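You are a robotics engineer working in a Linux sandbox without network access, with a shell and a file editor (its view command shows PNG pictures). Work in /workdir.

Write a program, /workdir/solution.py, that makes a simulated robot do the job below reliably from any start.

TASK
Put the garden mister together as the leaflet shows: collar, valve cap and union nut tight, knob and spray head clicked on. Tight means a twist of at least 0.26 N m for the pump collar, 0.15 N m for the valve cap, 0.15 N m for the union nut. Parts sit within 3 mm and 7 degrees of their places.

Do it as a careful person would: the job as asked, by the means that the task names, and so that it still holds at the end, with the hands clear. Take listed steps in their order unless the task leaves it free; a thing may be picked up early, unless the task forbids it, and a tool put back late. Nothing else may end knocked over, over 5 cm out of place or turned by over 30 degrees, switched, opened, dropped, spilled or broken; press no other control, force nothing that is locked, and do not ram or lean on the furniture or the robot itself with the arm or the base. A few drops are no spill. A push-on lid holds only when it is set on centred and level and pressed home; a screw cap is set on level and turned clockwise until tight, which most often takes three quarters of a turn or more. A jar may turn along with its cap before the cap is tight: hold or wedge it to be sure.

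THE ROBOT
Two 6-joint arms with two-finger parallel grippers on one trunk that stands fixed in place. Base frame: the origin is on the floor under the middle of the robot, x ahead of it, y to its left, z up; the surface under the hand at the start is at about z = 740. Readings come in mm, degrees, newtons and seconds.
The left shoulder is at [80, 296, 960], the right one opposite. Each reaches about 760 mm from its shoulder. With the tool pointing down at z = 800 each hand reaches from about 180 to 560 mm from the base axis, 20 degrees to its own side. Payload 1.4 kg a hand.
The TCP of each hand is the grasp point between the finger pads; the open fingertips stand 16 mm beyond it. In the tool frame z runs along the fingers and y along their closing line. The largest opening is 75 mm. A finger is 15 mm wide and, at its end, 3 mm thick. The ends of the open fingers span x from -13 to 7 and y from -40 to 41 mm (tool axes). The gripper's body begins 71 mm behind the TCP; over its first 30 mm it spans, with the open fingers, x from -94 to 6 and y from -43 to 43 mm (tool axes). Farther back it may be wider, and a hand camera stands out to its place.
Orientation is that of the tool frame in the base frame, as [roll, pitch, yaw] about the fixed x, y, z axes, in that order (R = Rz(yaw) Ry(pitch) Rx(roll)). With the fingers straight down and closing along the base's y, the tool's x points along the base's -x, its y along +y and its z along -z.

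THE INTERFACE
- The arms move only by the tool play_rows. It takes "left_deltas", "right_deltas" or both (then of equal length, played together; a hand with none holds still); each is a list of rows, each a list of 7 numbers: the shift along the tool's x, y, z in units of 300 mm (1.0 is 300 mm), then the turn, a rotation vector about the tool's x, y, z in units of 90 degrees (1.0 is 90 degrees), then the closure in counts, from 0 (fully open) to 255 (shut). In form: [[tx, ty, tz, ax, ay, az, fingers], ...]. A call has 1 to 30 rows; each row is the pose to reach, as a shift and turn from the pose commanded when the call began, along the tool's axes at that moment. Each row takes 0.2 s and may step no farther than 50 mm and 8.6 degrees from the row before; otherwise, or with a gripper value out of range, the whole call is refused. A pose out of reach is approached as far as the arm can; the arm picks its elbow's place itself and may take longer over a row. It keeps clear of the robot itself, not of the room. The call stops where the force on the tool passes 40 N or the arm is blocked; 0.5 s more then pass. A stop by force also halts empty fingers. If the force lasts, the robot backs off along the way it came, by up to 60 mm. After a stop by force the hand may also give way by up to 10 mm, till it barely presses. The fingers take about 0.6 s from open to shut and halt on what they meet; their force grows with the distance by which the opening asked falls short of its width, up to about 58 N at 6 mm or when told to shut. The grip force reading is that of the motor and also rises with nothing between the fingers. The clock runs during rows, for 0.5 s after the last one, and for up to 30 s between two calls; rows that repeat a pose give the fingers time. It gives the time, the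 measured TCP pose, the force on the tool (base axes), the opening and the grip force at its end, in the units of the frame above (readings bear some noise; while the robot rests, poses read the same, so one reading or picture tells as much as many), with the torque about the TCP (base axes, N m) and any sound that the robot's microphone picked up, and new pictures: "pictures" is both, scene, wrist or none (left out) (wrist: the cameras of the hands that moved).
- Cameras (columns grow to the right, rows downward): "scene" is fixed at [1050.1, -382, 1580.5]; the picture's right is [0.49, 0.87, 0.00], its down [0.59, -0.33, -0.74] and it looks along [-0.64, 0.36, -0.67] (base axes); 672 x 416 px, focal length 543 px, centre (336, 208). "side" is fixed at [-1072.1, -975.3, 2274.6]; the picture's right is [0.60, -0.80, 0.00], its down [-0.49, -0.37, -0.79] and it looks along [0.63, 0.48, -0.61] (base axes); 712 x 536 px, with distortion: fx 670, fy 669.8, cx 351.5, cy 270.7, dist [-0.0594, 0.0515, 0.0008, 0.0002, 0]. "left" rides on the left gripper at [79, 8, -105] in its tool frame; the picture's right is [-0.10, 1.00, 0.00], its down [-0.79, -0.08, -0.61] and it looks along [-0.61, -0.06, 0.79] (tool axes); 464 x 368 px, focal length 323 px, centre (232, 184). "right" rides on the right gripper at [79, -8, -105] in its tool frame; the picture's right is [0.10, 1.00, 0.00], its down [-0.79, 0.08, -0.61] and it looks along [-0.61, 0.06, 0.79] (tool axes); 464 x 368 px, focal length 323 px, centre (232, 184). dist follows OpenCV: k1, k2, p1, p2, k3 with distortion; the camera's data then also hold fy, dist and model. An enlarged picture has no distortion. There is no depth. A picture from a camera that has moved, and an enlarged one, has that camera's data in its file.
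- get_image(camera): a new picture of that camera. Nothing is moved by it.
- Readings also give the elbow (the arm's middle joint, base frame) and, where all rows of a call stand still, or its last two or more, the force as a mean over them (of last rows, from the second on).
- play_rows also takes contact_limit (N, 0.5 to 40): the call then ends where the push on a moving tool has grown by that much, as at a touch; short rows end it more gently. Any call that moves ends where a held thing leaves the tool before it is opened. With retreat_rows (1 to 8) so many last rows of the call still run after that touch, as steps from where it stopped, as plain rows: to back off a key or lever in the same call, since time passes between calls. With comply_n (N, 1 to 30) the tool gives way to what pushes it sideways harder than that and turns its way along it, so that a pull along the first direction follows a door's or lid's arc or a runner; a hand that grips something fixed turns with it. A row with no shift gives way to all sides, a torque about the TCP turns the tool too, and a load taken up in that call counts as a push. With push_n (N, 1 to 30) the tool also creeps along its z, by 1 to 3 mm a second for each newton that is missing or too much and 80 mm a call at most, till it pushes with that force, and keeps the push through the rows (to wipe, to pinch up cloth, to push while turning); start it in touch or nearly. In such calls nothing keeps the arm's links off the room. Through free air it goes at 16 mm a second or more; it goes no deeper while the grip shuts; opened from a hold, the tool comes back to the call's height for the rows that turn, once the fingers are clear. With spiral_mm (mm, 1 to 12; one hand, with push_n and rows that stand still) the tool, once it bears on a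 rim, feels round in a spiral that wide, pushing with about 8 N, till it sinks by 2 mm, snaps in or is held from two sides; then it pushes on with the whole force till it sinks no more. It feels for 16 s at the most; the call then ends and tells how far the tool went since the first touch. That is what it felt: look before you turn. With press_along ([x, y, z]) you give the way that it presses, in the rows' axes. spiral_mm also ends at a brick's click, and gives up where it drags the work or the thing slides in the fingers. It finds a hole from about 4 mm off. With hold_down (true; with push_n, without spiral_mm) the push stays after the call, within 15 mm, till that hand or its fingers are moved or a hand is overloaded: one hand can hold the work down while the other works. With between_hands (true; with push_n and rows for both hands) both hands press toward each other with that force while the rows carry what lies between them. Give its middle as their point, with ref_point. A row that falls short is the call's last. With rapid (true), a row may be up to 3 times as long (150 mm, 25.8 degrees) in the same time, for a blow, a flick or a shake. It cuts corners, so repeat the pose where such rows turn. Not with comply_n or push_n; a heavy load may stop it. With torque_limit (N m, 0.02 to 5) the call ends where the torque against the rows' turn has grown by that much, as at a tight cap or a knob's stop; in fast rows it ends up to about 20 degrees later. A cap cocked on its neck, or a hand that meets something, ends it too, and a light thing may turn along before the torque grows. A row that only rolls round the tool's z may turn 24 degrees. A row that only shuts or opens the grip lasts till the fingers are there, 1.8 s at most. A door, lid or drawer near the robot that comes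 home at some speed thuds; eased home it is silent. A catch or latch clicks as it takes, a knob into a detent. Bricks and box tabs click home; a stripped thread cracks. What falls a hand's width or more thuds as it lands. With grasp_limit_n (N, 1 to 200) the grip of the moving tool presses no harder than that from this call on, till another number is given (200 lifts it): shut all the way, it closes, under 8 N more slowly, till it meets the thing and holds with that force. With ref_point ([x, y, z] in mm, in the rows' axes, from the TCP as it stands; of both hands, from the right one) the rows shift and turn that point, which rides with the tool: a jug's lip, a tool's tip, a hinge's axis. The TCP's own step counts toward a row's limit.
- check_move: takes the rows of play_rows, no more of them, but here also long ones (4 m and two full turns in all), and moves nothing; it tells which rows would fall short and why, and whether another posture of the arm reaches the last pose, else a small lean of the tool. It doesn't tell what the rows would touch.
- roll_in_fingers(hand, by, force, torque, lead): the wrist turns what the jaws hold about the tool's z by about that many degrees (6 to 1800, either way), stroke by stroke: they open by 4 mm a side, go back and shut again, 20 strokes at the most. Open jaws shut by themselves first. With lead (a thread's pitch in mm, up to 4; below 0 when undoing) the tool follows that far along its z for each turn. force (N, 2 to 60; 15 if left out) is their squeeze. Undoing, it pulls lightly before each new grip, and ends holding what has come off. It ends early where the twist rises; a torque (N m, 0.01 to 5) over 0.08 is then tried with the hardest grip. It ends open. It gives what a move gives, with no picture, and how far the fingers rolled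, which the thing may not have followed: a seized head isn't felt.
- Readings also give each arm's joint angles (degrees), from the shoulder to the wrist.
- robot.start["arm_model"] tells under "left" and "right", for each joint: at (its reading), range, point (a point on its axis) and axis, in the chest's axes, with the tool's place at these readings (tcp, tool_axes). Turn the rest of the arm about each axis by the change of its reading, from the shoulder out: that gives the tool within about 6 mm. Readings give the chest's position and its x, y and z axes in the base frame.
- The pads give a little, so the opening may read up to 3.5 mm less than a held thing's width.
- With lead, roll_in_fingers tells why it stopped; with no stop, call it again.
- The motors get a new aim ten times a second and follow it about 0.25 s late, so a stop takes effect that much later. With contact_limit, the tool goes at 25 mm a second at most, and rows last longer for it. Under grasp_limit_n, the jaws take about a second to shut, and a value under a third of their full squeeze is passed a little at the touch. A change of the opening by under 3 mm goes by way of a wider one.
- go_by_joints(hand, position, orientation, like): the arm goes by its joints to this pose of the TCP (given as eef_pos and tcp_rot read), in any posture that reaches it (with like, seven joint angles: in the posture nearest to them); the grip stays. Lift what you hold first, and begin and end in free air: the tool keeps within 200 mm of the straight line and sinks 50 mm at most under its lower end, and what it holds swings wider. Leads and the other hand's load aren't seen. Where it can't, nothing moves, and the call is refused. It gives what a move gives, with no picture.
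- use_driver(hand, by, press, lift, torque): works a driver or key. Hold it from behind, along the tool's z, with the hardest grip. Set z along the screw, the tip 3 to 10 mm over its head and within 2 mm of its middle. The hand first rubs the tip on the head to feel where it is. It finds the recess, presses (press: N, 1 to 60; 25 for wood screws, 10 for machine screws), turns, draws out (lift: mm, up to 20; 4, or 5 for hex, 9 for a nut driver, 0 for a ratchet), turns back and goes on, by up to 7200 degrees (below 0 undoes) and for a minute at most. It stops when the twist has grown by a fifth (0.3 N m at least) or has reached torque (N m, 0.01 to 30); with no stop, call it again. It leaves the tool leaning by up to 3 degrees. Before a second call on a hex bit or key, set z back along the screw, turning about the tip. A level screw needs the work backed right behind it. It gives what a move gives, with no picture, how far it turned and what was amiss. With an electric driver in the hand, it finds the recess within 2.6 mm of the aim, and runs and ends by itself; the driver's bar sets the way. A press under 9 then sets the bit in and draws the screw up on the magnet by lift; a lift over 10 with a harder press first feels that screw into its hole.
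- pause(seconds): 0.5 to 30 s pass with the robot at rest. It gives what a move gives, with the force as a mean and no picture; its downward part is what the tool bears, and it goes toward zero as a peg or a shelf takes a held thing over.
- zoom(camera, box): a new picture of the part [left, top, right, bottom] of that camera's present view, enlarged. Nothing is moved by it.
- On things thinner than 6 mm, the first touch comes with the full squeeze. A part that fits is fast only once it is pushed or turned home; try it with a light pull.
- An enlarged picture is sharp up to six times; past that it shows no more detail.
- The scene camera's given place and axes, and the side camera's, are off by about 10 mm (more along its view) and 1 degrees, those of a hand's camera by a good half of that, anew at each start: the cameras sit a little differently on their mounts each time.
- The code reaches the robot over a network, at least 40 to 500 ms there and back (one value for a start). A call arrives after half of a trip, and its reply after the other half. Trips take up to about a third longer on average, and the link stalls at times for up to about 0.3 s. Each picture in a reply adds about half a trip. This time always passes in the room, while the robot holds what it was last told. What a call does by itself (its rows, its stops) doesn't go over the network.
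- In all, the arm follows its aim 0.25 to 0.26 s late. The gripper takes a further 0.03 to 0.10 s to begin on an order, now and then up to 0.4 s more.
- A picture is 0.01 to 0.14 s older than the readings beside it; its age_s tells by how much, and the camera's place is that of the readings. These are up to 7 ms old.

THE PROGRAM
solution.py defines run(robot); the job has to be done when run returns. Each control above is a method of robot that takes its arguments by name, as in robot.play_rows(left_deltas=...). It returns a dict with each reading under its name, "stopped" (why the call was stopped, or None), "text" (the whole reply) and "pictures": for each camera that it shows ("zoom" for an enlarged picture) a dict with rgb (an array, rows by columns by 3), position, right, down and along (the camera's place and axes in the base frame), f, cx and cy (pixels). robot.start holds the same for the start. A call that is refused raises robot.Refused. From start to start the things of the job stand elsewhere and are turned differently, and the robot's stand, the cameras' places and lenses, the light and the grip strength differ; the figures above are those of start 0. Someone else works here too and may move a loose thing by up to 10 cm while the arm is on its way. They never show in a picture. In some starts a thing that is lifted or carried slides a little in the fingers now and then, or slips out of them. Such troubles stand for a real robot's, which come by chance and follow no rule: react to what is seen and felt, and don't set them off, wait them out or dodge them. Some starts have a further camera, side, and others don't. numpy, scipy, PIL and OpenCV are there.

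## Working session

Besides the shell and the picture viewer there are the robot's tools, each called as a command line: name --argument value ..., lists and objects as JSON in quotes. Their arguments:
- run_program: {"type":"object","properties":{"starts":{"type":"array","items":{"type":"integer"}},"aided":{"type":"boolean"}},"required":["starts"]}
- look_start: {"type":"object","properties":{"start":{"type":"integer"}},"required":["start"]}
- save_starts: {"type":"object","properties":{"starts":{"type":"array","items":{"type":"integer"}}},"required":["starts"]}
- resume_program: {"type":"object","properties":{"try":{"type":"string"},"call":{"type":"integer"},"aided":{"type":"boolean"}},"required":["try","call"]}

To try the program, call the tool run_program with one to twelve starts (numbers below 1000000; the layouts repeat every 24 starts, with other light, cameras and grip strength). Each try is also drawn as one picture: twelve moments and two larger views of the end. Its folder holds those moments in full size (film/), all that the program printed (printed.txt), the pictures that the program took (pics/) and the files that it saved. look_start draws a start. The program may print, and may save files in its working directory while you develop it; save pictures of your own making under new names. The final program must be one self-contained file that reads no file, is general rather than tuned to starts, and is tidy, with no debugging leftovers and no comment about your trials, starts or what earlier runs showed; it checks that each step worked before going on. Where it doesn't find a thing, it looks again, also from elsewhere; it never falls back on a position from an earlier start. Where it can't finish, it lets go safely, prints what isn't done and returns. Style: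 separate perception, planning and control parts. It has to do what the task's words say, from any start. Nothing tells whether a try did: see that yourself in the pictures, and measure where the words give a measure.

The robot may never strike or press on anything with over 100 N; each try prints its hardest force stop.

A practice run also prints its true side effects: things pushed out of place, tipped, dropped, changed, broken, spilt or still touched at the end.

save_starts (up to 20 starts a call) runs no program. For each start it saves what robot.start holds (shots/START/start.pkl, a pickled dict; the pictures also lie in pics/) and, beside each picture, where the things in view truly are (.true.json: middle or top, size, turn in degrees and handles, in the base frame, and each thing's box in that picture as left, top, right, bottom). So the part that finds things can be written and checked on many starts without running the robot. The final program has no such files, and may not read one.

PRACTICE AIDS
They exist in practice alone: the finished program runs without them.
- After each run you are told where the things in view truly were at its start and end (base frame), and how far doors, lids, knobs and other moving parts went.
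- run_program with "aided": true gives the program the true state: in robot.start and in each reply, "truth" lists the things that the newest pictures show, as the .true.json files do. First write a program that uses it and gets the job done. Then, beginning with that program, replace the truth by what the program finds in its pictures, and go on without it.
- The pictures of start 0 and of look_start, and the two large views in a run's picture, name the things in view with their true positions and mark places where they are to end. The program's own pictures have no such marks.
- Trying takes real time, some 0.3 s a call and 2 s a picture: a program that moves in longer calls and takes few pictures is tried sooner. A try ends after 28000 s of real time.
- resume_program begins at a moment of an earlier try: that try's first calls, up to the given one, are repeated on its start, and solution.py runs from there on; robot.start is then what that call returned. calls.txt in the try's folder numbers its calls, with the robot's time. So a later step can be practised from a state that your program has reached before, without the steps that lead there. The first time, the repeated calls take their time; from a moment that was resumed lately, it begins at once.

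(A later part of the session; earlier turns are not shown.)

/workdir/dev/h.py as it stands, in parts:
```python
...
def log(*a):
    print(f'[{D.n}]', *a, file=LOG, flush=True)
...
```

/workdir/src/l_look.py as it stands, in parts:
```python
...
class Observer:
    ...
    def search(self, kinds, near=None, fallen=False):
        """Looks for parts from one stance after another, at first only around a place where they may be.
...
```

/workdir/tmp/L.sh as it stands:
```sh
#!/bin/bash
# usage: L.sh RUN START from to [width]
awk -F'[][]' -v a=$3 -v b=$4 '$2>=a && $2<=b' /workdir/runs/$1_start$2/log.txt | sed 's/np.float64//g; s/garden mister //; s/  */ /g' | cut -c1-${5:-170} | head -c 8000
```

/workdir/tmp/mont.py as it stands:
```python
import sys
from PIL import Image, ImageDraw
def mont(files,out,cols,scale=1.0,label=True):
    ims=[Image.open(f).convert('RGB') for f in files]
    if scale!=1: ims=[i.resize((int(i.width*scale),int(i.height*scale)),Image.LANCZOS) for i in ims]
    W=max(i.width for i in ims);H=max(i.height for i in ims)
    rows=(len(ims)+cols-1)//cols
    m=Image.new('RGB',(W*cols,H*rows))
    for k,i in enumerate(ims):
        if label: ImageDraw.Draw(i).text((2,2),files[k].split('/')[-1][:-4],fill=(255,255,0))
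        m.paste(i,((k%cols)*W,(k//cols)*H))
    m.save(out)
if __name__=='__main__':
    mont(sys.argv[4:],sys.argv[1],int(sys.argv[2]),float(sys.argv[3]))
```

```bash
cd /workdir; tmp/L.sh 036 5 46 260 210 | cut -c1-210 | head -70
```

```text
[46] inspect right riser pipe [ 458.8 -221.2 742. ] 0.82/1.0 [-1.5 -3. 4.1]
[46] hint riser pipe 0.54 [ 458.8 -221.2 778.7] tilt 0 -> ((0.82), array([ 457.1, -224.4, 782.8]), 0)
[47] inspect right guide bush [384.8 18.3 742. ] 0.84/1.0 [-1.7 3.4 2.1]
[47] hint guide bush 0.55 [384.8 18.3 753.5] tilt 0 -> ((0.84), array([383. , 21.5, 755.6]), 1)
[49] inspect right valve spring [ 278. -274.5 742. ] 0.65/1.0 [ 4.6 10.9 -17.3]
[49] hint valve spring 0.73 [ 278. -274.5 751.6] tilt 0 -> ((0.65), array([ 282.8, -263.7, 734.4]), 1)
[49] missing [] tank ([552.0, -38.0, 811.0], 74.0)
[49] checkpoint survey
[49] ===== valve pin ('right', 45, 0, -1.7, True) at [ 632.1 -509.2 759. ] tilt 0 true ([643.0, -506.0, 759.0], [740.0, 778.0], -40.0, 0) 1s
[51] inspect right valve pin [ 632.1 -509.2 740.1] 0.82/1.0 [1.6 1.1 2.1]
[53] inspect right valve pin [ 633.6 -508.1 742.2] 0.82/1.0 [ 0.1 -0.4 -0.6]
[58] grip right 4.8 {'grasp_limit_n': 20} 23.1 [0.6 0.3 0.2]
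[60] load valve pin 0.67/0.7 0.66/0.7 [-0.7 0.1 1.1] [-0.1 1.8 0. ] w 5.0 true ([643.0, -505.0, 785.0], [766.0, 804.0], -40.0, 0)
[62] WATCH valve pin ['right', 'left'] None
[63] load valve pin 0.66/0.7 0.63/0.7 [-0.6 0.1 0.8] [ 0.1 0.1 -0.1] w 5.0 true ([578.0, 54.0, 910.0], [891.0, 929.0], 9.0, 2)
[65] align None right 0.46/0.4 0.74/0.7 left 0.70/0.6 0.72/0.8 [-2.2 0.1 -5.2 0. -0.1 -0.5] [-3.2 -0.8 -1.4 0.1 0.1 0.5] [ 1. -0.3 -0.7 -0.2 -1.1 0. ]
[71] align 878.8 right 0.61/0.3 0.68/0.7 left 0.69/0.4 0.62/0.8 [-1.9 0.1 -5.3 -0.1 0. -0.3] [-3.3 -0.8 -1.6 0.1 0.2 0.5] [ 0.4 -0.1 -0.2 -0. -1.3 -0.1]
[76] feel sink 129 short -0.7 doubt 0.29 F [-1.5 -1.1 0.3] M [0.02, 0.01, -0.02] w 5.0 g 16.6
[77] feel sink 115 short 1.5 doubt 0.27 F [ 0. -0.1 2.5] M [-0.05, 0.03, -0.01] w 5.0 g 16.8
[81] inspect right tank [548.8 -11.2 740. ] 0.42/0.7 [4.1 2.4 4.5]
[82] SEAT valve pin 0.78/0.4 [-0.6 1. 2.5] true 0.0 0 
[82] DONE valve pin 46s clock 148.1 tank ([553.0, -37.0, 811.0], 73.0) 
[82] checkpoint pin
[82] ===== valve spring ('left', 45, 0, -2.4, True) at [ 278.7 -271.7 749.5] tilt 0 true ([291.0, -270.0, 750.0], [740.0, 760.0], -66.0, 0) 1s
[85] inspect left valve spring [ 278.7 -271.7 739.8] 0.36/1.0 [ 3.3 -3.2 5.7]
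[87] inspect left valve spring [ 282. -274.9 745.5] 0.28/1.0 REJECT
[89] inspect left valve spring [ 282. -274.9 745.5] 0.40/1.0 [-1.9 -0.8 1.2]
[94] grip left 10.9 {'grasp_limit_n': 12} 22.4 [ 1. -1.3 2.1]
[96] load valve spring 0.47/0.7 0.48/0.7 [-0.5 -0.6 1.2] [ 0.8 -1.7 -0.8] w 10.9 true ([290.0, -269.0, 774.0], [764.0, 784.0], -67.0, 0)
[98] WATCH valve spring ['left', 'right'] None
[99] load valve spring 0.49/0.7 0.44/0.7 [-0.3 0.1 5.3] [-0.2 3.6 0.2] w 10.9 true ([582.0, 57.0, 925.0], [915.0, 936.0], -55.0, 2)
[101] align None left 0.65/1.0 0.57/0.7 right 0.51/0.4 0.37/0.4 MISS [ 3.3 -0.8 0. 0.4 -0. 1.1] [-0.3 0.2 -3.8 -0.3 -0.2 -0. ] [ 0.5 -1.2 -0.3 -0.4 -0.2 0. ]
[101] align None left 0.67/1.0 0.58/0.8 right 0.69/0.4 0.32/1.0 MISS [ 3.4 -1. -0.1 0.6 -0. 1.3] [ 1.9 2.9 -6. -1.1 -0.1 0.6] [ 1.2 -3.3 -1.7 8.4 2.3 -0.2]
[107] align 901.4 left 0.67/0.5 0.54/0.7 right 0.58/0.3 0.27/0.8 MISS [ 3.2 -0.9 0.1 0.5 -0. 1.3] [ 1. 1.5 -5. -0.6 -0.1 0. ] [ 0.5 -1.1 -0.5 -0.1 -0.1 0. ]
[107] align 901.4 left 0.67/0.5 0.54/0.8 right 0.64/0.3 0.37/0.8 MISS [ 3.3 -1.2 0.1 0.6 -0.1 1.4] [ 2.5 3.1 -6.5 -1.1 0. 0. ] [ 1. -2.5 -1.3 6.6 0.4 -0.4]
[113] align 901.4 left 0.66/0.5 0.51/0.7 right 0.60/0.3 0.26/0.8 MISS [ 2.8 -0.5 0.7 0.5 -0.1 1.2] [ 1. 1.4 -5. -0.7 -0. 0. ] [ 0.5 -1.1 -0.5 0.1 0. 0. ]
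[113] align 901.4 left 0.67/0.5 0.50/0.8 right 0.63/0.3 0.29/1.0 MISS [ 3.1 -1.4 0.5 0.6 -0.1 1.3] [ 2.5 3. -6.5 -1.2 0.1 0.1] [ 0.4 -0.6 -1.4 11. 2.1 -0.4]
[119] align 901.4 left 0.66/0.5 0.51/0.7 right 0.61/0.3 0.29/0.8 MISS [ 2.6 -0.9 0.3 0.5 -0.1 1.2] [ 1. 1.4 -5.1 -0.7 -0.1 0. ] [ 0.6 -1.1 -0.3 0.1 0. 0. ]
[119] align 901.4 left 0.67/0.5 0.53/0.7 right 0.65/0.3 0.33/0.9 MISS [ 2.7 -1.8 0.1 0.6 -0.1 1.3] [ 2.6 3. -6.6 -1.2 0. 0.1] [ 0.3 0.2 -0.6 6.5 -0.2 -0.3]
[124] WATCH valve spring ['left', 'right'] 1.39
[126] align None left 0.67/1.0 0.58/0.7 right 0.68/1.0 0.43/0.5 [ 2. -0.2 0.9 0.5 -0.1 1.2] [ 2.5 1.6 -6.2 -0.8 0.2 0.8] [ 0.3 -0.1 -0.1 0. -0.1 -0. ]
[132] align 898.8 left 0.65/0.5 0.50/0.7 right 0.67/0.3 0.46/0.3 [ 2.1 0.7 0.8 0.6 -0.1 1.3] [ 2.8 1.6 -6.3 -0.9 0.4 0.4] [-0.1 1.1 0.1 0.2 -0.1 -0. ]
[138] align 898.8 left 0.64/0.5 0.52/0.7 right 0.66/0.3 0.50/0.3 [ 1.8 1. 1.3 0.6 -0.1 1.3] [ 2.8 1.7 -6.4 -1. 0.4 0.4] [-0.3 1.4 0.4 0.3 -0.1 -0. ]
[142] align 898.8 left 0.63/0.5 0.54/0.7 right 0.66/0.3 0.46/0.2 [ 1.5 1.5 1.8 0.7 -0.1 1.3] [ 2.9 1.8 -6.7 -1.1 0.3 0.4] [-0.3 1.8 0.6 0.3 -0.1 -0.2]
[148] align 898.8 left 0.63/0.5 0.50/0.7 right 0.67/0.3 0.34/0.3 [ 2.6 -0. 0.8 0.6 -0.1 1.3] [ 2.7 1.9 -6.5 -0.9 0.4 0.7] [ 0.2 0. -0.2 0.2 -0.1 -0.1]
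[153] feel sink 149 short -1.2 doubt 0.39 F [ 0.4 0. -0.9] M [-0.01, 0.04, 0.03] w 10.9 g 21.9
[159] align 878.8 left 0.63/0.5 0.50/0.7 right 0.61/0.3 0.32/0.4 [ 2.7 -0.5 0.5 0.5 -0.1 1.2] [ 3.3 1.8 -7. -1. 0.4 0.6] [ 0. 0.5 -0. 0.3 -0.1 -0.1]
[164] feel sink 129 short 2.2 doubt 0.36 F [-1.1 0.1 1.2] M [0.04, 0.02, 0.01] w 10.9 g 21.6
[165] feel sink 126 short 5.9 doubt 0.37 F [-1.6 1. 5. ] M [0.07, 0.03, -0.02] w 10.9 g 21.5
[169] inspect left tank [552.7 -8.7 740. ] 0.60/1.0 [-2.8 0.9 1.2]
[170] SEAT valve spring 0.39/0.6 [-0.8 0.7 -1.9] true 11.4 3 
[170] DONE valve spring 115s clock 260.1 tank ([554.0, -37.0, 811.0], 71.0) 
[170] checkpoint spring
[170] ===== valve cap ('left', 40, 0, -1.4, True) at [366.4 -51. 750.5] tilt 0 true ([378.0, -52.0, 751.0], [740.0, 761.0], -44.0, 0) 0s
[173] inspect left valve cap [366.4 -51. 740. ] 0.80/1.0 [-2.2 1.5 1.2]
[175] inspect left valve cap [364.3 -49.4 741.1] 0.78/1.0 [-1.3 -0.4 -0.7]
[181] grip left 28.0 {'grasp_limit_n': 25} 20.5 [-1.4 0.4 0.2]
[183] load valve cap 0.76/0.7 0.78/0.7 [ 0.9 -0.8 0.5] [ 0.4 -0.3 -0.4] w 28.0 true ([378.0, -51.0, 779.0], [768.0, 790.0], -45.0, 0)
[185] WATCH valve cap ['left', 'right'] None
[186] load valve cap 0.80/0.7 0.82/0.7 [-0.1 0.8 0. ] [0. 0.4 0.1] w 28.0 true ([583.0, 53.0, 934.0], [923.0, 945.0], -10.0, 1)
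[188] align None left 0.57/0.7 0.86/0.8 right 0.47/0.6 0.80/0.5 [-0.1 3.1 1. 0.1 -0.1 -0.1] [-1.9 3.9 -3.8 0. 0. -0.5] [-0.2 0.3 0.7 -0. -0.2 0. ]
[195] align 881.0 left 0.65/0.2 0.78/0.8 right 0.52/0.3 0.77/0.5 [-0.2 3.2 1.2 0.1 -0.2 -0.1] [-1.9 4.1 -4.7 -0.4 0.2 -0.5] [-0.2 0. 0. 0. -0.2 0. ]
[200] feel sink 131 short 6.3 doubt 0.22 F [ 1.5 -0.7 3.7] M [0.05, 0.04, -0.01] w 28.0 g 20.5
[207] align 882.3 left 0.63/0.3 0.80/0.7 right 0.61/0.3 0.78/0.5 [-0.1 3. 1.3 0. -0.2 -0.1] [-1.9 4.4 -5.2 -0.6 0.2 -0.5] [-0.6 0.4 0.2 0.9 0.4 0.1]
[211] feel sink 131 short 6.2 doubt 0.24 F [0.3 0.1 3. ] M [0.04, 0.02, 0.0] w 27.7 g 26.5
[218] align 882.4 left 0.64/0.3 0.79/0.7 right 0.63/0.3 0.75/0.5 [-0.4 2.8 1.2 -0. -0.2 -0.1] [-2.6 4.8 -5.4 -0.8 0.3 -0.3] [-0.8 1.1 0.2 1.9 0.8 0.1]
[224] align 882.4 left 0.60/0.2 0.80/0.7 right 0.61/0.3 0.76/0.5 [-0.6 2.3 0.5 0. -0.2 -0.1] [-2.6 4.8 -5.4 -0.8 0.3 -0.3] [-1.1 1.4 0.1 2. 0.8 -0. ]
[226] WATCH valve cap ['left', 'right'] 0.24
[228] align None left 0.65/0.7 0.81/0.8 right 0.67/0.9 0.81/0.6 [-0.8 2.2 0.4 0. -0.2 0.1] [-1.4 4.5 -7.3 -1.1 0.2 0.1] [-1.1 1.3 0.1 2. 0.8 -0. ]
[233] align 881.0 left 0.62/0.2 0.79/0.7 right 0.64/0.3 0.76/0.5 [-0.7 2.4 0.5 0.1 -0.2 0.1] [-0.7 4.4 -7.8 -1.2 0.2 -0.1] [-1. 1.3 0.1 2. 0.8 -0.1]
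```

```bash
cd /workdir; cat src/m_skills.py
```

```text
# ======================================================================================
# Control: taking a part and fitting it
# ======================================================================================

RAKING_FORCE = 2.5
NUDGES = [np.zeros(3)] * 3 + list(1.1 * heading(np.arange(6) * 2 * np.pi / 3 + np.arange(6) // 3 * np.pi / 3))


class Skill:
    def __init__(self, observer):
        self.observer, self.link, self.scene, self.mover = observer, observer.link, observer.scene, observer.mover


class Insertion(Skill):
    """Lowers a held part into its place. Its own hand's camera and the free hand's watch it from two sides."""

    def __init__(self, observer, step, hand, rot):
        super().__init__(observer)
        self.step, self.kind, self.hand, self.rot = step, step.kind, hand, rot
        self.lookers, self.alignment, self.clicks = [hand], None, self.link.clicks
        self.top = stack_top(self.scene, step)

    @property
    def clicked(self):
        return self.step.clicks and self.link.clicks > self.clicks

    @property
    def part(self):
        return self.alignment.part(self.link.tool(self.hand))

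    @property
    def doubt(self):
        return self.alignment.doubt(self.link.tool(self.hand))

    def above(self, height):
        """The part's pose with its foot at that height over the port."""
        return pose(apply(self.scene.tank, [self.step.port, 0, height]), self.rot)

    def watch(self, gate):
        """Brings the free hand's camera to where it sees the part meet a gate, across the last camera's view."""
        link, scene, kind, helper, load = self.link, self.scene, self.kind, other(self.hand), self.mover.loads[self.hand]
        tools = [self.above(height) @ invert(load.grip) for height in (gate + 8, self.top + 25, self.step.seat)]
        held = kind.body(self.above(gate + 8))
        features = [apply(scene.tank, scene.top_ring(self.step.port, gate + 1)),
                    apply(held.pose, kind.cloud[kind.cloud[:, 2] < 12][::3])]
        features += [apply(held.pose, kind.cloud[kind.cloud[:, 0] > 20])] if kind.marks else []
        other_arm = np.concatenate([self.mover.cloud(self.hand, q)
                                    for q in scene.arms[self.hand].joints(np.array(tools + [backed(tools[2])]))])
        last = self.lookers[-1]
        eye = ((tools[0] if last == self.hand else link.tool(last)) @ scene.arms[last].mount)[:3, 3]
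        joints = plan_viewpoint(Room(scene, (), other_arm), helper, self.above(gate)[:3, 3], features,
                                [scene.mister(), held, hand_body(self.hand, load.width, tools[0])], eye)
        if joints is not None:
            link.set_opening(helper, 3)
            self.mover.travel(helper, joints)
            self.lookers = [self.hand, helper]

    def views(self, height):
        """Views of where the part's foot meets the mister, at about that height, or else of the whole of both."""
        kind, alignment = self.kind, self.alignment
        if height is None:
            points = np.concatenate([apply(self.scene.tank, TANK.cloud[TANK.cloud[:, 2] > TANK_TOP + 1]),
                                     apply(self.part, kind.cloud)])
        else:
            ring = np.append(alignment.spot[:2], height - 5) + max(kind.radius, 12) * heading(np.arange(8) * np.pi / 4)
            points = np.concatenate([ring, ring - 16 * UP, apply(self.part, kind.cloud[kind.cloud[:, 2] < 28])])
        return list(filter(None, [self.link.closeup(hand, apply(alignment.seen_by(hand), points), 6) for hand in self.lookers]))

    def look(self, height=None, other_guesses=()):
        """Brings the alignment up to date. If a camera misses the part, that may have slid in the fingers."""
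        views, mister, tool = self.views(height), self.scene.mister(), self.link.tool(self.hand)
        found, self.alignment = max(((guess.take_in(height, views, mister, tool), guess)
                                     for guess in (self.alignment, *other_guesses)), key=lambda f: f[0][:, 1].sum())
        if (found[:, 1] < 0).any():
            looser = copy(self.alignment)
            looser.loosen(1, 1, 3.5)
            again = looser.take_in(height, views, mister, tool)
            found, self.alignment = (again, looser) if again.sum() > found.sum() + 1.2 else (found, self.alignment)
        if not (found > 0).any(0).all():
            raise Trouble(f"the {self.kind.name} and the tank do not show as expected")

    def first_look(self):
        """A part that is not round may have turned as it was gripped, so several turns are tried."""
        load, spot = self.observer.check_load(self.hand), self.above(self.step.gates[0])[:3, 3]
        self.alignment, *others = [Alignment(self.hand, spot, self.kind, load.grip @ pose(rot=about(2, spin * DEG)), load.slid)
                                   for spin in ((0, -7, 7, -14, 14) if self.kind.marks else (0,))]
        self.look(None, others)

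    def hover(self, gate, nudge):
        """Brings the part over a gate, as the cameras see it, and the higher the less sure they are."""
        link, hand = self.link, self.hand
        goal = shifted(self.above(gate + np.clip(3 + 2.5 * self.doubt, 5, 14)), nudge)
        for _ in range(4):
            link.reach(hand, self.alignment.tool_for(goal), step=8)
            self.look(goal[2, 3])
            shift, turn = distance(self.part, goal)
            if shift < 1.2 and turn < 1.5 * DEG:
                break
        link.reach(hand, self.alignment.tool_for(goal), tolerance=0.7)

    def sink(self, height):
        """Lowers the part's foot to a height. Returns by how much it falls short."""
        link, hand, way = self.link, self.hand, self.part[2, 3] - TABLE_Z - height
        link.slide(hand, shifted(link.aim(hand), -way * UP), step=3 if way < 20 else 5, contact_limit=9)
        if link.crowded:
            raise Trouble("the watching arm is in the way")
        return self.part[2, 3] - TABLE_Z - height + 0.3 * max(link.force(hand)[2] - 1.5, 0)

    def enter(self, gate, height):
        """Takes the foot through a gate. A second viewpoint helps where the first leaves doubt or has misled."""
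        for attempt, nudge in enumerate(NUDGES):
            self.hover(gate, nudge)
            if attempt == 2 or attempt < 2 and self.doubt > 0.9:
                self.watch(gate)
                self.alignment.loosen(0.05, 1, 0)
                self.look()
                self.hover(gate, nudge)
            if self.sink(height) < 3 or self.clicked:
                return
            self.link.slide(self.hand, self.alignment.tool_for(self.above(gate + 6)), step=5)
            self.alignment.loosen(0.05, 0.05, 0.6)
        raise Trouble(f"the {self.kind.name} does not go in")

    def run(self):
        step, link, hand = self.step, self.link, self.hand
        self.mover.travel(hand, self.scene.arms[hand].joints(self.above(self.top + 25) @ invert(self.mover.loads[hand].grip)))
        self.watch(step.gates[0])
        self.first_look()
        if self.top > step.gates[0] + 1:
            link.reach(hand, self.alignment.tool_for(self.above(self.top + 8)), step=8, corrections=0)
        end = step.seat + step.rest + step.drop - 1
        for gate in step.gates:
            self.enter(gate, max(gate - 5, end))
        if step.gates[-1] - 5 > end and not self.clicked and self.sink(end) > 12:
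            raise Trouble(f"the {self.kind.name} is stuck on its way in")
        for force in (8, 14, 20) if step.clicks else ():
            if not self.clicked:
                link.press(hand, force)


class Fitter(Skill):
    """Each skill ends with the hands in free air, also when it gives up."""

    def approach(self, kind, hand, hold):
        """Brings the tool to a pose given in a loose part's axes, with a last look on the way. Returns the part's pose."""
        link, T = self.link, self.scene.loose[kind].pose
        self.mover.travel(hand, self.scene.arms[hand].joints(backed(T @ hold)))
        try:
            T = self.observer.locate(hand, kind, T)
            link.reach(hand, backed(T @ hold, 25), corrections=0)
            if not self.observer.inspect(hand, kind, T, resting_prior(kind, T, 1.4)):
                link.reach(hand, backed(T @ hold), corrections=0)
                T = self.observer.locate(hand, kind, T)
                link.reach(hand, backed(T @ hold, 25), corrections=0)
            link.reach(hand, backed(T @ hold, 4), step=7)
        except Trouble:
            link.slide(hand, backed(T @ hold))
            raise
        link.slide(hand, T @ hold, step=2)
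        return T

    def pick(self, step, taking):
        link, scene, kind, hand = self.link, self.scene, step.kind, taking.hand
        link.set_opening(hand, taking.opening)
        T = self.approach(kind, hand, taking.tool)
        link.grip(hand, 0, grasp_limit_n=step.squeeze)
        if not self.mover.grips(hand, taking.width):
            self.mover.let_go(hand, taking.opening)
            self.mover.withdraw(hand)
            raise Trouble(f"the fingers did not close on the {kind.name}")
        grip = invert(link.tool(hand)) @ T
        grip[1, 3] -= apply(grip @ taking.tool, PINCH)[1]
        self.mover.loads[hand] = Load(kind, grip, taking.width, taking.final)
        del scene.loose[kind]
        if not self.mover.lift(hand, lifting_height(scene, step, T)):
            raise Trouble(f"the {kind.name} did not come up")
        scene.solve()

    def rake(self, kind, raking):
        link, scene, hand, T = self.link, self.scene, raking.hand, self.scene.loose[kind].pose
        link.set_opening(hand, 0)
        T = self.approach(kind, hand, invert(T) @ shifted(T @ raking.tool, 12 * UP))
        tool = T @ raking.tool
        link.slide(hand, tool, step=4)
        link.stay(hand, 4, push=-RAKING_FORCE * UP)
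        link.slide(hand, shifted(tool, raking.pull), step=4)
        self.mover.lift(hand, 20)
        self.mover.withdraw(hand)
        scene.lose(kind, T[:3, 3] + raking.pull)

    def put_down(self, hand, T):
        """Lets the held part go at T. Unless it stands there, it has to be looked for anew."""
        link, scene, load = self.link, self.scene, self.mover.loads[hand]
        self.mover.travel(hand, scene.arms[hand].joints(shifted(T, 30 * UP) @ invert(load.grip)))
        tool = T @ invert(self.observer.check_load(hand).grip)
        link.reach(hand, shifted(tool, 6 * UP), step=8)
        link.slide(hand, shifted(link.aim(hand), -9 * UP), step=2, contact_limit=6)
        self.mover.let_go(hand, load.width + 12)
        self.mover.withdraw(hand)
        scene.lose(load.kind, T[:3, 3])
        if stands(T):
            scene.place(load.kind, pose(T[:3, 3] * [1, 1, 0] + scene.floor(T[:3, 3]) * UP, T[:3, :3]))
            self.observer.locate(hand, load.kind, scene.loose[load.kind].pose)
            scene.solve()

    def fit(self, step, hand, rot):
        """Sets the held part in its place and lets it go. Returns whether it was heard to click."""
        load, insertion = self.mover.loads[hand], Insertion(self.observer, step, hand, rot)
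        try:
            insertion.run()
        except Trouble:
            self.mover.lift(hand, max(hovering_height(self.scene, step) - (self.link.tool(hand) @ load.grip)[2, 3], 0))
            raise
        self.mover.let_go(hand, load.width + 9)
        self.mover.withdraw(hand)
        self.scene.fitted[step.kind] = step.place(step.set_on)
        return insertion.clicked
```

```bash
cd /workdir; rm -f tmp/v.png; cd runs/036_start5/ov; ls | awk -F_ '$1>=96 && $1<=188' | tr '\n' ' '; python3 ../../../tmp/mont.py ../../../tmp/v.png 4 0.72 $(ls | awk -F_ '$1==96 || $1==99 || $1==126 || $1==132|| $1==148|| $1==159 || $1==170 || $1==195' | head -16)
```

```text
0096_1.jpg 0099_2.jpg 0101_3.jpg 0101_4.jpg 0101_5.jpg 0101_6.jpg 0107_0.jpg 0107_7.jpg 0107_8.jpg 0107_9.jpg 0113_1.jpg 0113_2.jpg 0113_3.jpg 0113_4.jpg 0119_5.jpg 0119_6.jpg 0119_7.jpg 0119_8.jpg 0126_0.jpg 0126_9.jpg 0132_1.jpg 0132_2.jpg 0138_3.jpg 0138_4.jpg 0142_5.jpg 0142_6.jpg 0148_7.jpg 0148_8.jpg 0159_0.jpg 0159_9.jpg 0169_1.jpg 0170_2.jpg 0173_3.jpg 0175_4.jpg 0183_5.jpg 0186_6.jpg 0188_7.jpg 0188_8.jpg 
```

View /workdir/tmp/v.png

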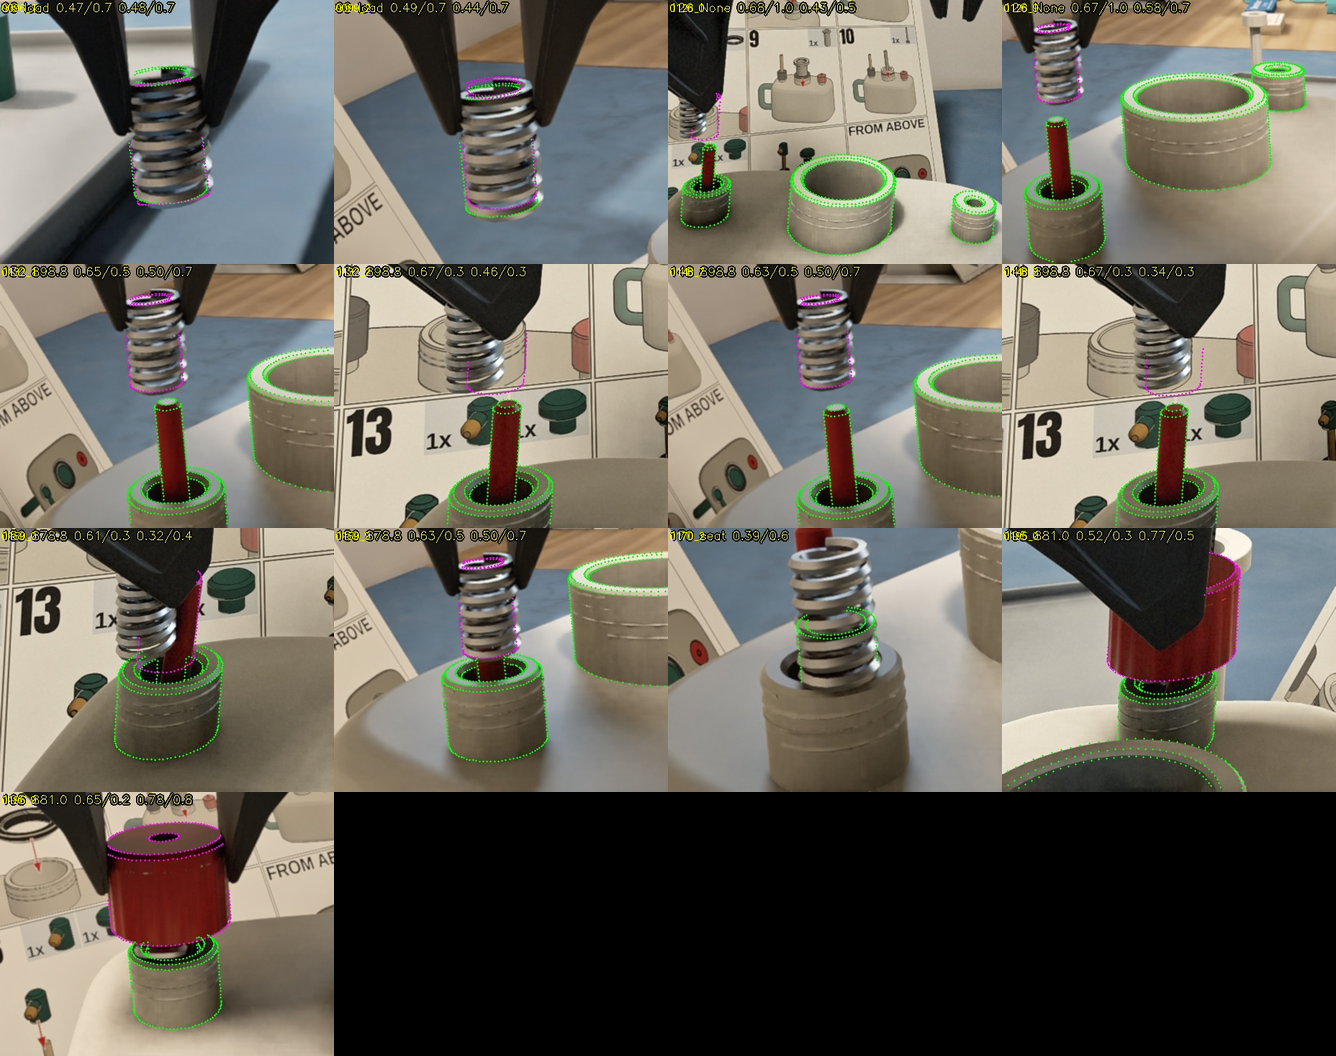

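```bash
cd /workdir; cat > tmp/st2.py <<'EOF'
import re,glob,collections
R=collections.defaultdict(list)
for f in sorted(glob.glob('/workdir/runs/03[2-9]_*/log.txt')+glob.glob('/workdir/runs/04*/log.txt')):
    sinks=[]
    for l in open(f):
        m=re.search(r'feel sink (\d+) short (-?[\d.]+)',l)
        if m: sinks.append((int(m[1]),float(m[2])))
        m=re.search(r'SEAT (\w+ \w+) .*true (-?[\d.]+)',l)
        if m and sinks: R[m[1]].append((f.split('/')[3][1:].replace('_start','/'),sinks[-1][1],float(m[2]))); sinks=[]
        if '=====' in l: sinks=[]
for k,v in R.items(): print(k,' '.join(f'{s}' + (f'(!{t} {r})' if abs(t-sorted(x[2] for x in v)[len(v)//2])>1.5 else '') for r,s,t in v))
EOF
python3 tmp/st2.py; cat src/l_look.py
```

```text
valve pin 1.4 1.5 2.0 1.5 1.2 2.5 1.8 1.3 1.3 1.5 2.4 1.1 1.1 1.2 0.8 1.5
valve spring 4.3 2.4 4.9 3.0 2.6 4.5 4.8 6.5 0.6 2.8 5.5(!-4.6 35/5) 3.8 0.2 5.9(!11.4 36/5)
valve cap 0.1 0.4 0.9 1.5 0.1 0.5 0.2 0.8 0.1 0.3 -0.1 0.3
dip tube 5.1 5.7 4.1 3.7 3.2 2.3 5.6 2.9 3.2 2.7 2.5 2.4 2.0 2.5 2.8
riser pipe 1.9 1.3 1.1 1.5 2.1 2.6 1.6 2.1 3.0 1.9 0.9 2.1 2.7 1.0 1.8
union nut 1.7 1.8 2.0 2.7 2.5 2.3 2.4 0.2 2.8 -0.4 1.9 1.5 2.1
neck seal 1.9 1.9 2.0 1.7 1.7 2.9 0.9 0.3 1.4 1.5 1.5 1.2
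pump barrel 3.6 3.8 -0.3(!-5.4 33/1) 4.2 5.5 3.2 3.1 4.6 88.2(!74.6 35/3) 4.7 2.2 2.8 3.8
pump plunger 0.8 2.0 1.5 1.4 1.9 4.9 0.2 1.7 3.5 0.0 2.1
guide bush 1.0 1.2 1.2 1.6 0.7 0.2 1.8 1.6 0.8 1.1 2.5
pump collar 1.2 0.8 1.2 2.4 1.3 -0.1 2.2 0.8 0.6 1.7 1.8
spray head 2.9 -0.4 5.6
pump knob 1.5 0.1
# ======================================================================================
# Control: moving about and looking for things
# ======================================================================================

# Stances (azimuth, reach, height, turn) from which the two hand cameras cover the table between them.
SURVEY = ((30, 200, 960, -30), (30, 260, 1000, -55), (15, 380, 960, -30), (0, 440, 1000, -30), (0, 320, 960, -55),
          (0, 380, 960, 80), (15, 440, 1000, 0))
FURTHER_VIEWS = ((-15, 440, 960, -55), (45, 320, 1000, -80), (0, 200, 1000, 30), (0, 440, 1000, 0), (-30, 330, 1000, -20),
                 (0, 210, 950, -60), (35, 330, 960, 20))


class Mover:
    """Takes the arms from place to place along planned routes."""

    def __init__(self, link, scene):
        self.link, self.scene = link, scene
        self.loads = dict.fromkeys(HANDS)

    def cloud(self, hand, joints=None):
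        """Points all over an arm and what it holds."""
        arm, load, joints = self.scene.arms[hand], self.loads[hand], self.link.joints(hand) if joints is None else joints
        held = [apply(arm.tool(joints) @ load.grip, load.kind.cloud[::4])] if load else []
        return np.concatenate([arm_cloud(arm, joints, self.link.opening(hand))] + held)

    def room(self, hand, without=()):
        return Room(self.scene, without, self.cloud(other(hand)))

    def travel(self, hand, goal):
        """Goes to joint angles; the other arm makes way if it has to."""
        if abs(goal - self.link.joints(hand)).max() < 0.7 * DEG:
            return
        load = self.loads[hand] and load_corners(self.loads[hand].kind, self.loads[hand].grip)
        solids = Solids(hand, max(self.link.opening(hand), self.link.wanted_opening(hand)), load)
        if not (self.loads[other(hand)] or self.link.pushes[other(hand)].any()) and np.any(goal != parked(hand)):
            way = np.linspace(self.link.joints(hand), goal, 8)
            if (self.room(hand).clearance(solids, way) < Room(self.scene).clearance(solids, way)).any():
                self.park(other(hand))
        start = self.link.joints(hand)
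        route = plan_route(self.room(hand), solids, start, goal, load is not None)
        if not self.link.swing({hand: route}):
            if self.link.crowded:
                self.turn_back(hand, np.array([start, *route]))
            raise Trouble(f"the {hand} arm was stopped on its way")
        self.link.aims[hand] = self.link.joints(hand)

    def turn_back(self, hand, stops):
        """Returns from somewhere on a route to its start."""
        away = np.linalg.norm(stops - self.link.joints(hand), axis=1)
        leg = (away[:-1] + away[1:] - np.linalg.norm(np.diff(stops, axis=0), axis=1)).argmin()
        self.link.swing({hand: stops[leg::-1]})

    def park(self, hand):
        self.travel(hand, parked(hand))

    def grips(self, hand, width):
        """Whether the shut fingers have something of that width between them."""
        return max(width - 5, 1.5) < self.link.opening(hand) < width + 3

    def let_go(self, hand, opening):
        self.link.let_up(hand)
        self.link.grip(hand, min(opening, FULL_OPENING))
        self.loads[hand] = None

    def withdraw(self, hand):
        self.link.slide(hand, backed(self.link.aim(hand)))

    def lift(self, hand, height):
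        self.link.let_up(hand)
        return self.link.slide(hand, shifted(self.link.aim(hand), height * UP), step=10)


class Observer:
    """Looks for the parts and keeps the scene up to date."""

    def __init__(self, link, scene, mover):
        self.link, self.scene, self.mover = link, scene, mover
        self.followed = []  # hints of fallen parts that were believed; they may be why a search has to be repeated

    def survey(self):
        link, scene, finders = self.link, self.scene, []
        for place in SURVEY:
            if not link.swing({hand: [scene.arms[hand].joints(stance(hand, *place))] for hand in HANDS}):
                raise Trouble("an arm was stopped while looking around")
            for hand in HANDS:
                picture = link.view(hand).picture
                if place is SURVEY[0]:
                    views = [View(p, hand, None, link.given_mount[hand]) for p in (picture, link.first_pictures[hand])]
                    scene.arms[hand].mount = fit_mount(views, link.opening(hand))
                    link.set_opening(hand, 3)
                finders.append(Finder(link.as_view(hand, picture)))
        hints = [hint for finder in finders for hint in hints_in(finder, KINDS)]
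        calibrate(scene, finders, hints)
        missing = self.confirm(unexplained(hints, Body([(LEAFLET, pose())], scene.leaflet)), KINDS)
        for kind in missing:
            scene.forget(kind)
        scene.solve()
        self.search(missing)
        if TUBE in scene.loose:
            scene.socket_tray = min(scene.trays, key=lambda T: distance(T, scene.loose[TUBE].pose)[0])

    def inspect(self, hand, kind, T, prior):
        """A good sighting of a part near T in an enlarged picture, or None."""
        points = kind.cloud[kind.cloud[:, 2] > TANK_TOP + 1] if kind is TANK else kind.cloud
        view = self.link.closeup(hand, apply(T, points), 4 + 2 * np.sqrt(prior[0, 0]))
        screens = [k.body(U) for k, U in self.scene.poses().items() if k is not kind and (k is TANK or k in self.scene.fitted)]
        screens += [Body(TRAY_RIM, tray) for tray in self.scene.trays]
        seen = view and sight(view, Body(self.scene.mister().pieces, T) if kind is TANK and self.scene.fitted else kind.body(T),
                              prior, [] if kind is TANK else screens)
        return seen if convincing(seen, kind) else None

    def locate(self, hand, kind, T):
        """The pose of a loose part that should be at T, as this hand's camera has it. If it is not there, it counts as lost."""
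        for doubt in (3.5, 9):
            prior = resting_prior(kind, T, doubt)
            if seen := self.inspect(hand, kind, T, prior):
                found = fuse(T, prior, [seen])[0]
                if distance(T, found)[0] < 12:
                    self.scene.note(kind, seen)
                return levelled(found, T, kind.centre) if stands(T) else found
        self.scene.lose(kind, T[:3, 3] if stands(T) else self.scene.lost_at)
        raise Trouble(f"the {kind.name} is not where it was")

    def check_load(self, hand):
        """Measures how a held part lies in the fingers, in which it may have slid."""
        load, tool = self.mover.loads[hand], self.link.tool(hand)
        T, found = tool @ load.grip, []
        view = self.link.closeup(hand, apply(T, load.kind.cloud), 10)
        lever = carry(apply(tool, PINCH), T[:3, 3]) @ np.kron(np.eye(2), tool[:3, :3])
        for doubts, handicap in ((GRIP_DOUBT, 0), (SLIDE_DOUBT, 0.08)):
            prior = lever @ np.diag(np.square(doubts)) @ lever.T
            seen = view and sight(view, load.kind.body(T), prior)
            if convincing(seen, load.kind):
                found.append((seen.quality - handicap, fuse(T, prior, [seen])[0], handicap > 0))
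        _, T, slid = max(found, key=lambda f: f[0], default=(0, T, True))
        load.grip, load.slid = invert(tool) @ T, load.slid or slid
        return load

    def face(self, hand, port):
        """Brings a free hand's camera to where it sees the top of a port. Returns whether there is such a place."""
        ring = apply(self.scene.tank, self.scene.top_ring(port))
        if not self.mover.loads[other(hand)]:
            self.mover.park(other(hand))
        joints = plan_viewpoint(self.mover.room(hand), hand, ring.mean(0), [ring], [self.scene.mister()])
        if joints is not None:
            self.link.set_opening(hand, 3)
            self.mover.travel(hand, joints)
        return joints is not None

    def find_tank(self):
        for hand in HANDS:
            if not self.mover.loads[hand] and self.face(hand, NECK) and self.follow_tank(hand) is not None:
                return
        self.search([TANK], self.scene.tank[:3, 3])

    def follow_tank(self, hand):
        """Finds the mister, ever farther from its last place. Returns its pose as this hand's camera has it, or None."""
        close = spread(4, 0.4 * DEG, 1.5, 3 * DEG)
        for prior in (close, spread(8, 0.4 * DEG, 1.5, 10 * DEG), spread(35, 0.4 * DEG, 1.5, 5 * DEG)):
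            seen = self.inspect(hand, TANK, self.scene.tank, prior)
            T = seen and fuse(self.scene.tank, prior, [seen])[0]
            if seen and prior is not close:
                seen = self.inspect(hand, TANK, T, close)
                T = seen and fuse(T, close, [seen])[0]
            if seen:
                self.scene.place(TANK, pose([*apply(T, 135 * UP)[:2], TABLE_Z], T[:3, :3]))
                return T
        return None

    def find_on_mister(self, hand, step, above_seat):
        """The pose on the tank of a part that should be about so far above its seat, or None if it does not show there."""
        tank = self.follow_tank(hand)
        if tank is None:
            return None
        kind, T, prior = step.kind, tank @ step.place(above_seat), spread(0.9, 0.7 * DEG, 3, 6 * DEG if step.kind.marks else 1e-3)
        rest = Body(self.scene.mister(without=kind).pieces, tank)
        points = apply(T, kind.cloud)
        view = self.link.closeup(hand, points[points[:, 2] > TABLE_Z + TANK_TOP + 10], 8)
        seen = view and sight(view, kind.body(T), prior, [rest])
        return invert(tank) @ fuse(T, prior, [seen])[0] if seen and seen.quality > (0.3 if kind is SPRING else 0.39) else None

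    def seats(self, hand, step, above_seat):
        """Yields the poses in which a part shows on the mister: to a hand from where it is, then from new places."""
        for looker, from_here in ((hand, True), (other(hand), False), (hand, False)):
            if from_here or self.face(looker, step.port):
                seat = self.find_on_mister(looker, step, above_seat)
                if seat is not None:
                    yield seat

    def examine(self, hint):
        """The best sighting in a close look at a hint. A tank or a lying part may also be the other way round."""
        kind, lies, found = hint.kind, abs(hint.pose[2, 2]) < 0.95, []
        for turn in (0, np.pi) if kind is TANK or lies else (0,):
            T = turned(hint.pose, turn * UP, hint.middle)
            for T in possible_turns(T) if lies and kind.marks else [T]:
                prior = picture_prior(hint.view, kind, T, 1 * DEG) if stands(T) else resting_prior(kind, T, 4)
                seen = self.inspect(hint.view.hand, kind, T, prior)
                found += [seen] if seen and seen.share > 0.5 and (stands(T) or seen.weak_side > 0.24) else []
        return max(found, key=lambda seen: seen.quality, default=None)

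    def confirm(self, hints, kinds):
        """Takes a close look at the likeliest hints and places the parts that bear it. Returns the other kinds."""
        scene, tries = self.scene, dict.fromkeys(kinds, 0)
        for kind, T in scene.poses().items():
            hints = hints if kind in kinds else left_open(hints, kind, T)
        while hints := [hint for hint in hints if tries.get(hint.kind, 9) < 4 and hint.score > 0.33]:
            best = likeliest(hints, 15)
            kind, rivals = best.kind, [hint for hint in hints if hint.rivals(best)]
            self.mover.travel(best.view.hand, best.view.joints)
            seen = max(filter(None, map(self.examine, rivals)), key=lambda seen: seen.quality, default=None)
            hints = [hint for hint in hints if hint not in rivals]
            tries[kind] += 1
            if seen:
                shift, turn = distance(scene.loose[kind].pose, seen.pose) if kind in scene.loose else (np.inf, 0)
                if shift > 20 or kind.marks and turn > 20 * DEG:
                    scene.forget(kind)
                    scene.place(kind, seen.pose)
                scene.note(kind, seen)
                self.followed += [] if stands(seen.pose) and best.floor < TRAY_RIM_Z else [best]
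                hints = left_open(hints, kind, scene.loose[kind].pose)
                del tries[kind]
        return list(tries)

    def search(self, kinds, near=None, fallen=False):
        """Looks for parts from one stance after another, at first only around a place where they may be.

        Returns the kinds that are still missing.
        """
        link, scene = self.link, self.scene
        stances = [(hand, scene.arms[hand].joints(stance(hand, *place))) for place in FURTHER_VIEWS + SURVEY for hand in HANDS]
        rounds = [(stances, np.zeros(3), np.inf)]
        if near is not None:
            def off_view(hand, joints):
                local = apply(invert(scene.camera(hand, joints)), near)
                return np.linalg.norm(unit(local) - [0, -0.3, 0.95]) + np.linalg.norm(local) / 600
            stances = sorted(stances + [(hand, link.joints(hand)) for hand in HANDS], key=lambda s: off_view(*s))
            rounds = [(stances[:4], near, 125), (stances, near, np.inf)]
        for stances, *region in rounds:
            for hand, joints in stances:
                if kinds and not self.mover.loads[hand]:
                    link.set_opening(hand, 3)
                    self.mover.travel(hand, joints)
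                    hints = [hint for hint in hints_in(Finder(link.view(hand)), kinds, *region, scene.tank if fallen else None)
                             if not any(map(hint.rivals, self.followed))]
                    kinds = self.confirm(unexplained(hints, Body([(LEAFLET, pose())], scene.leaflet)), kinds)
        scene.solve()
        return kinds
```

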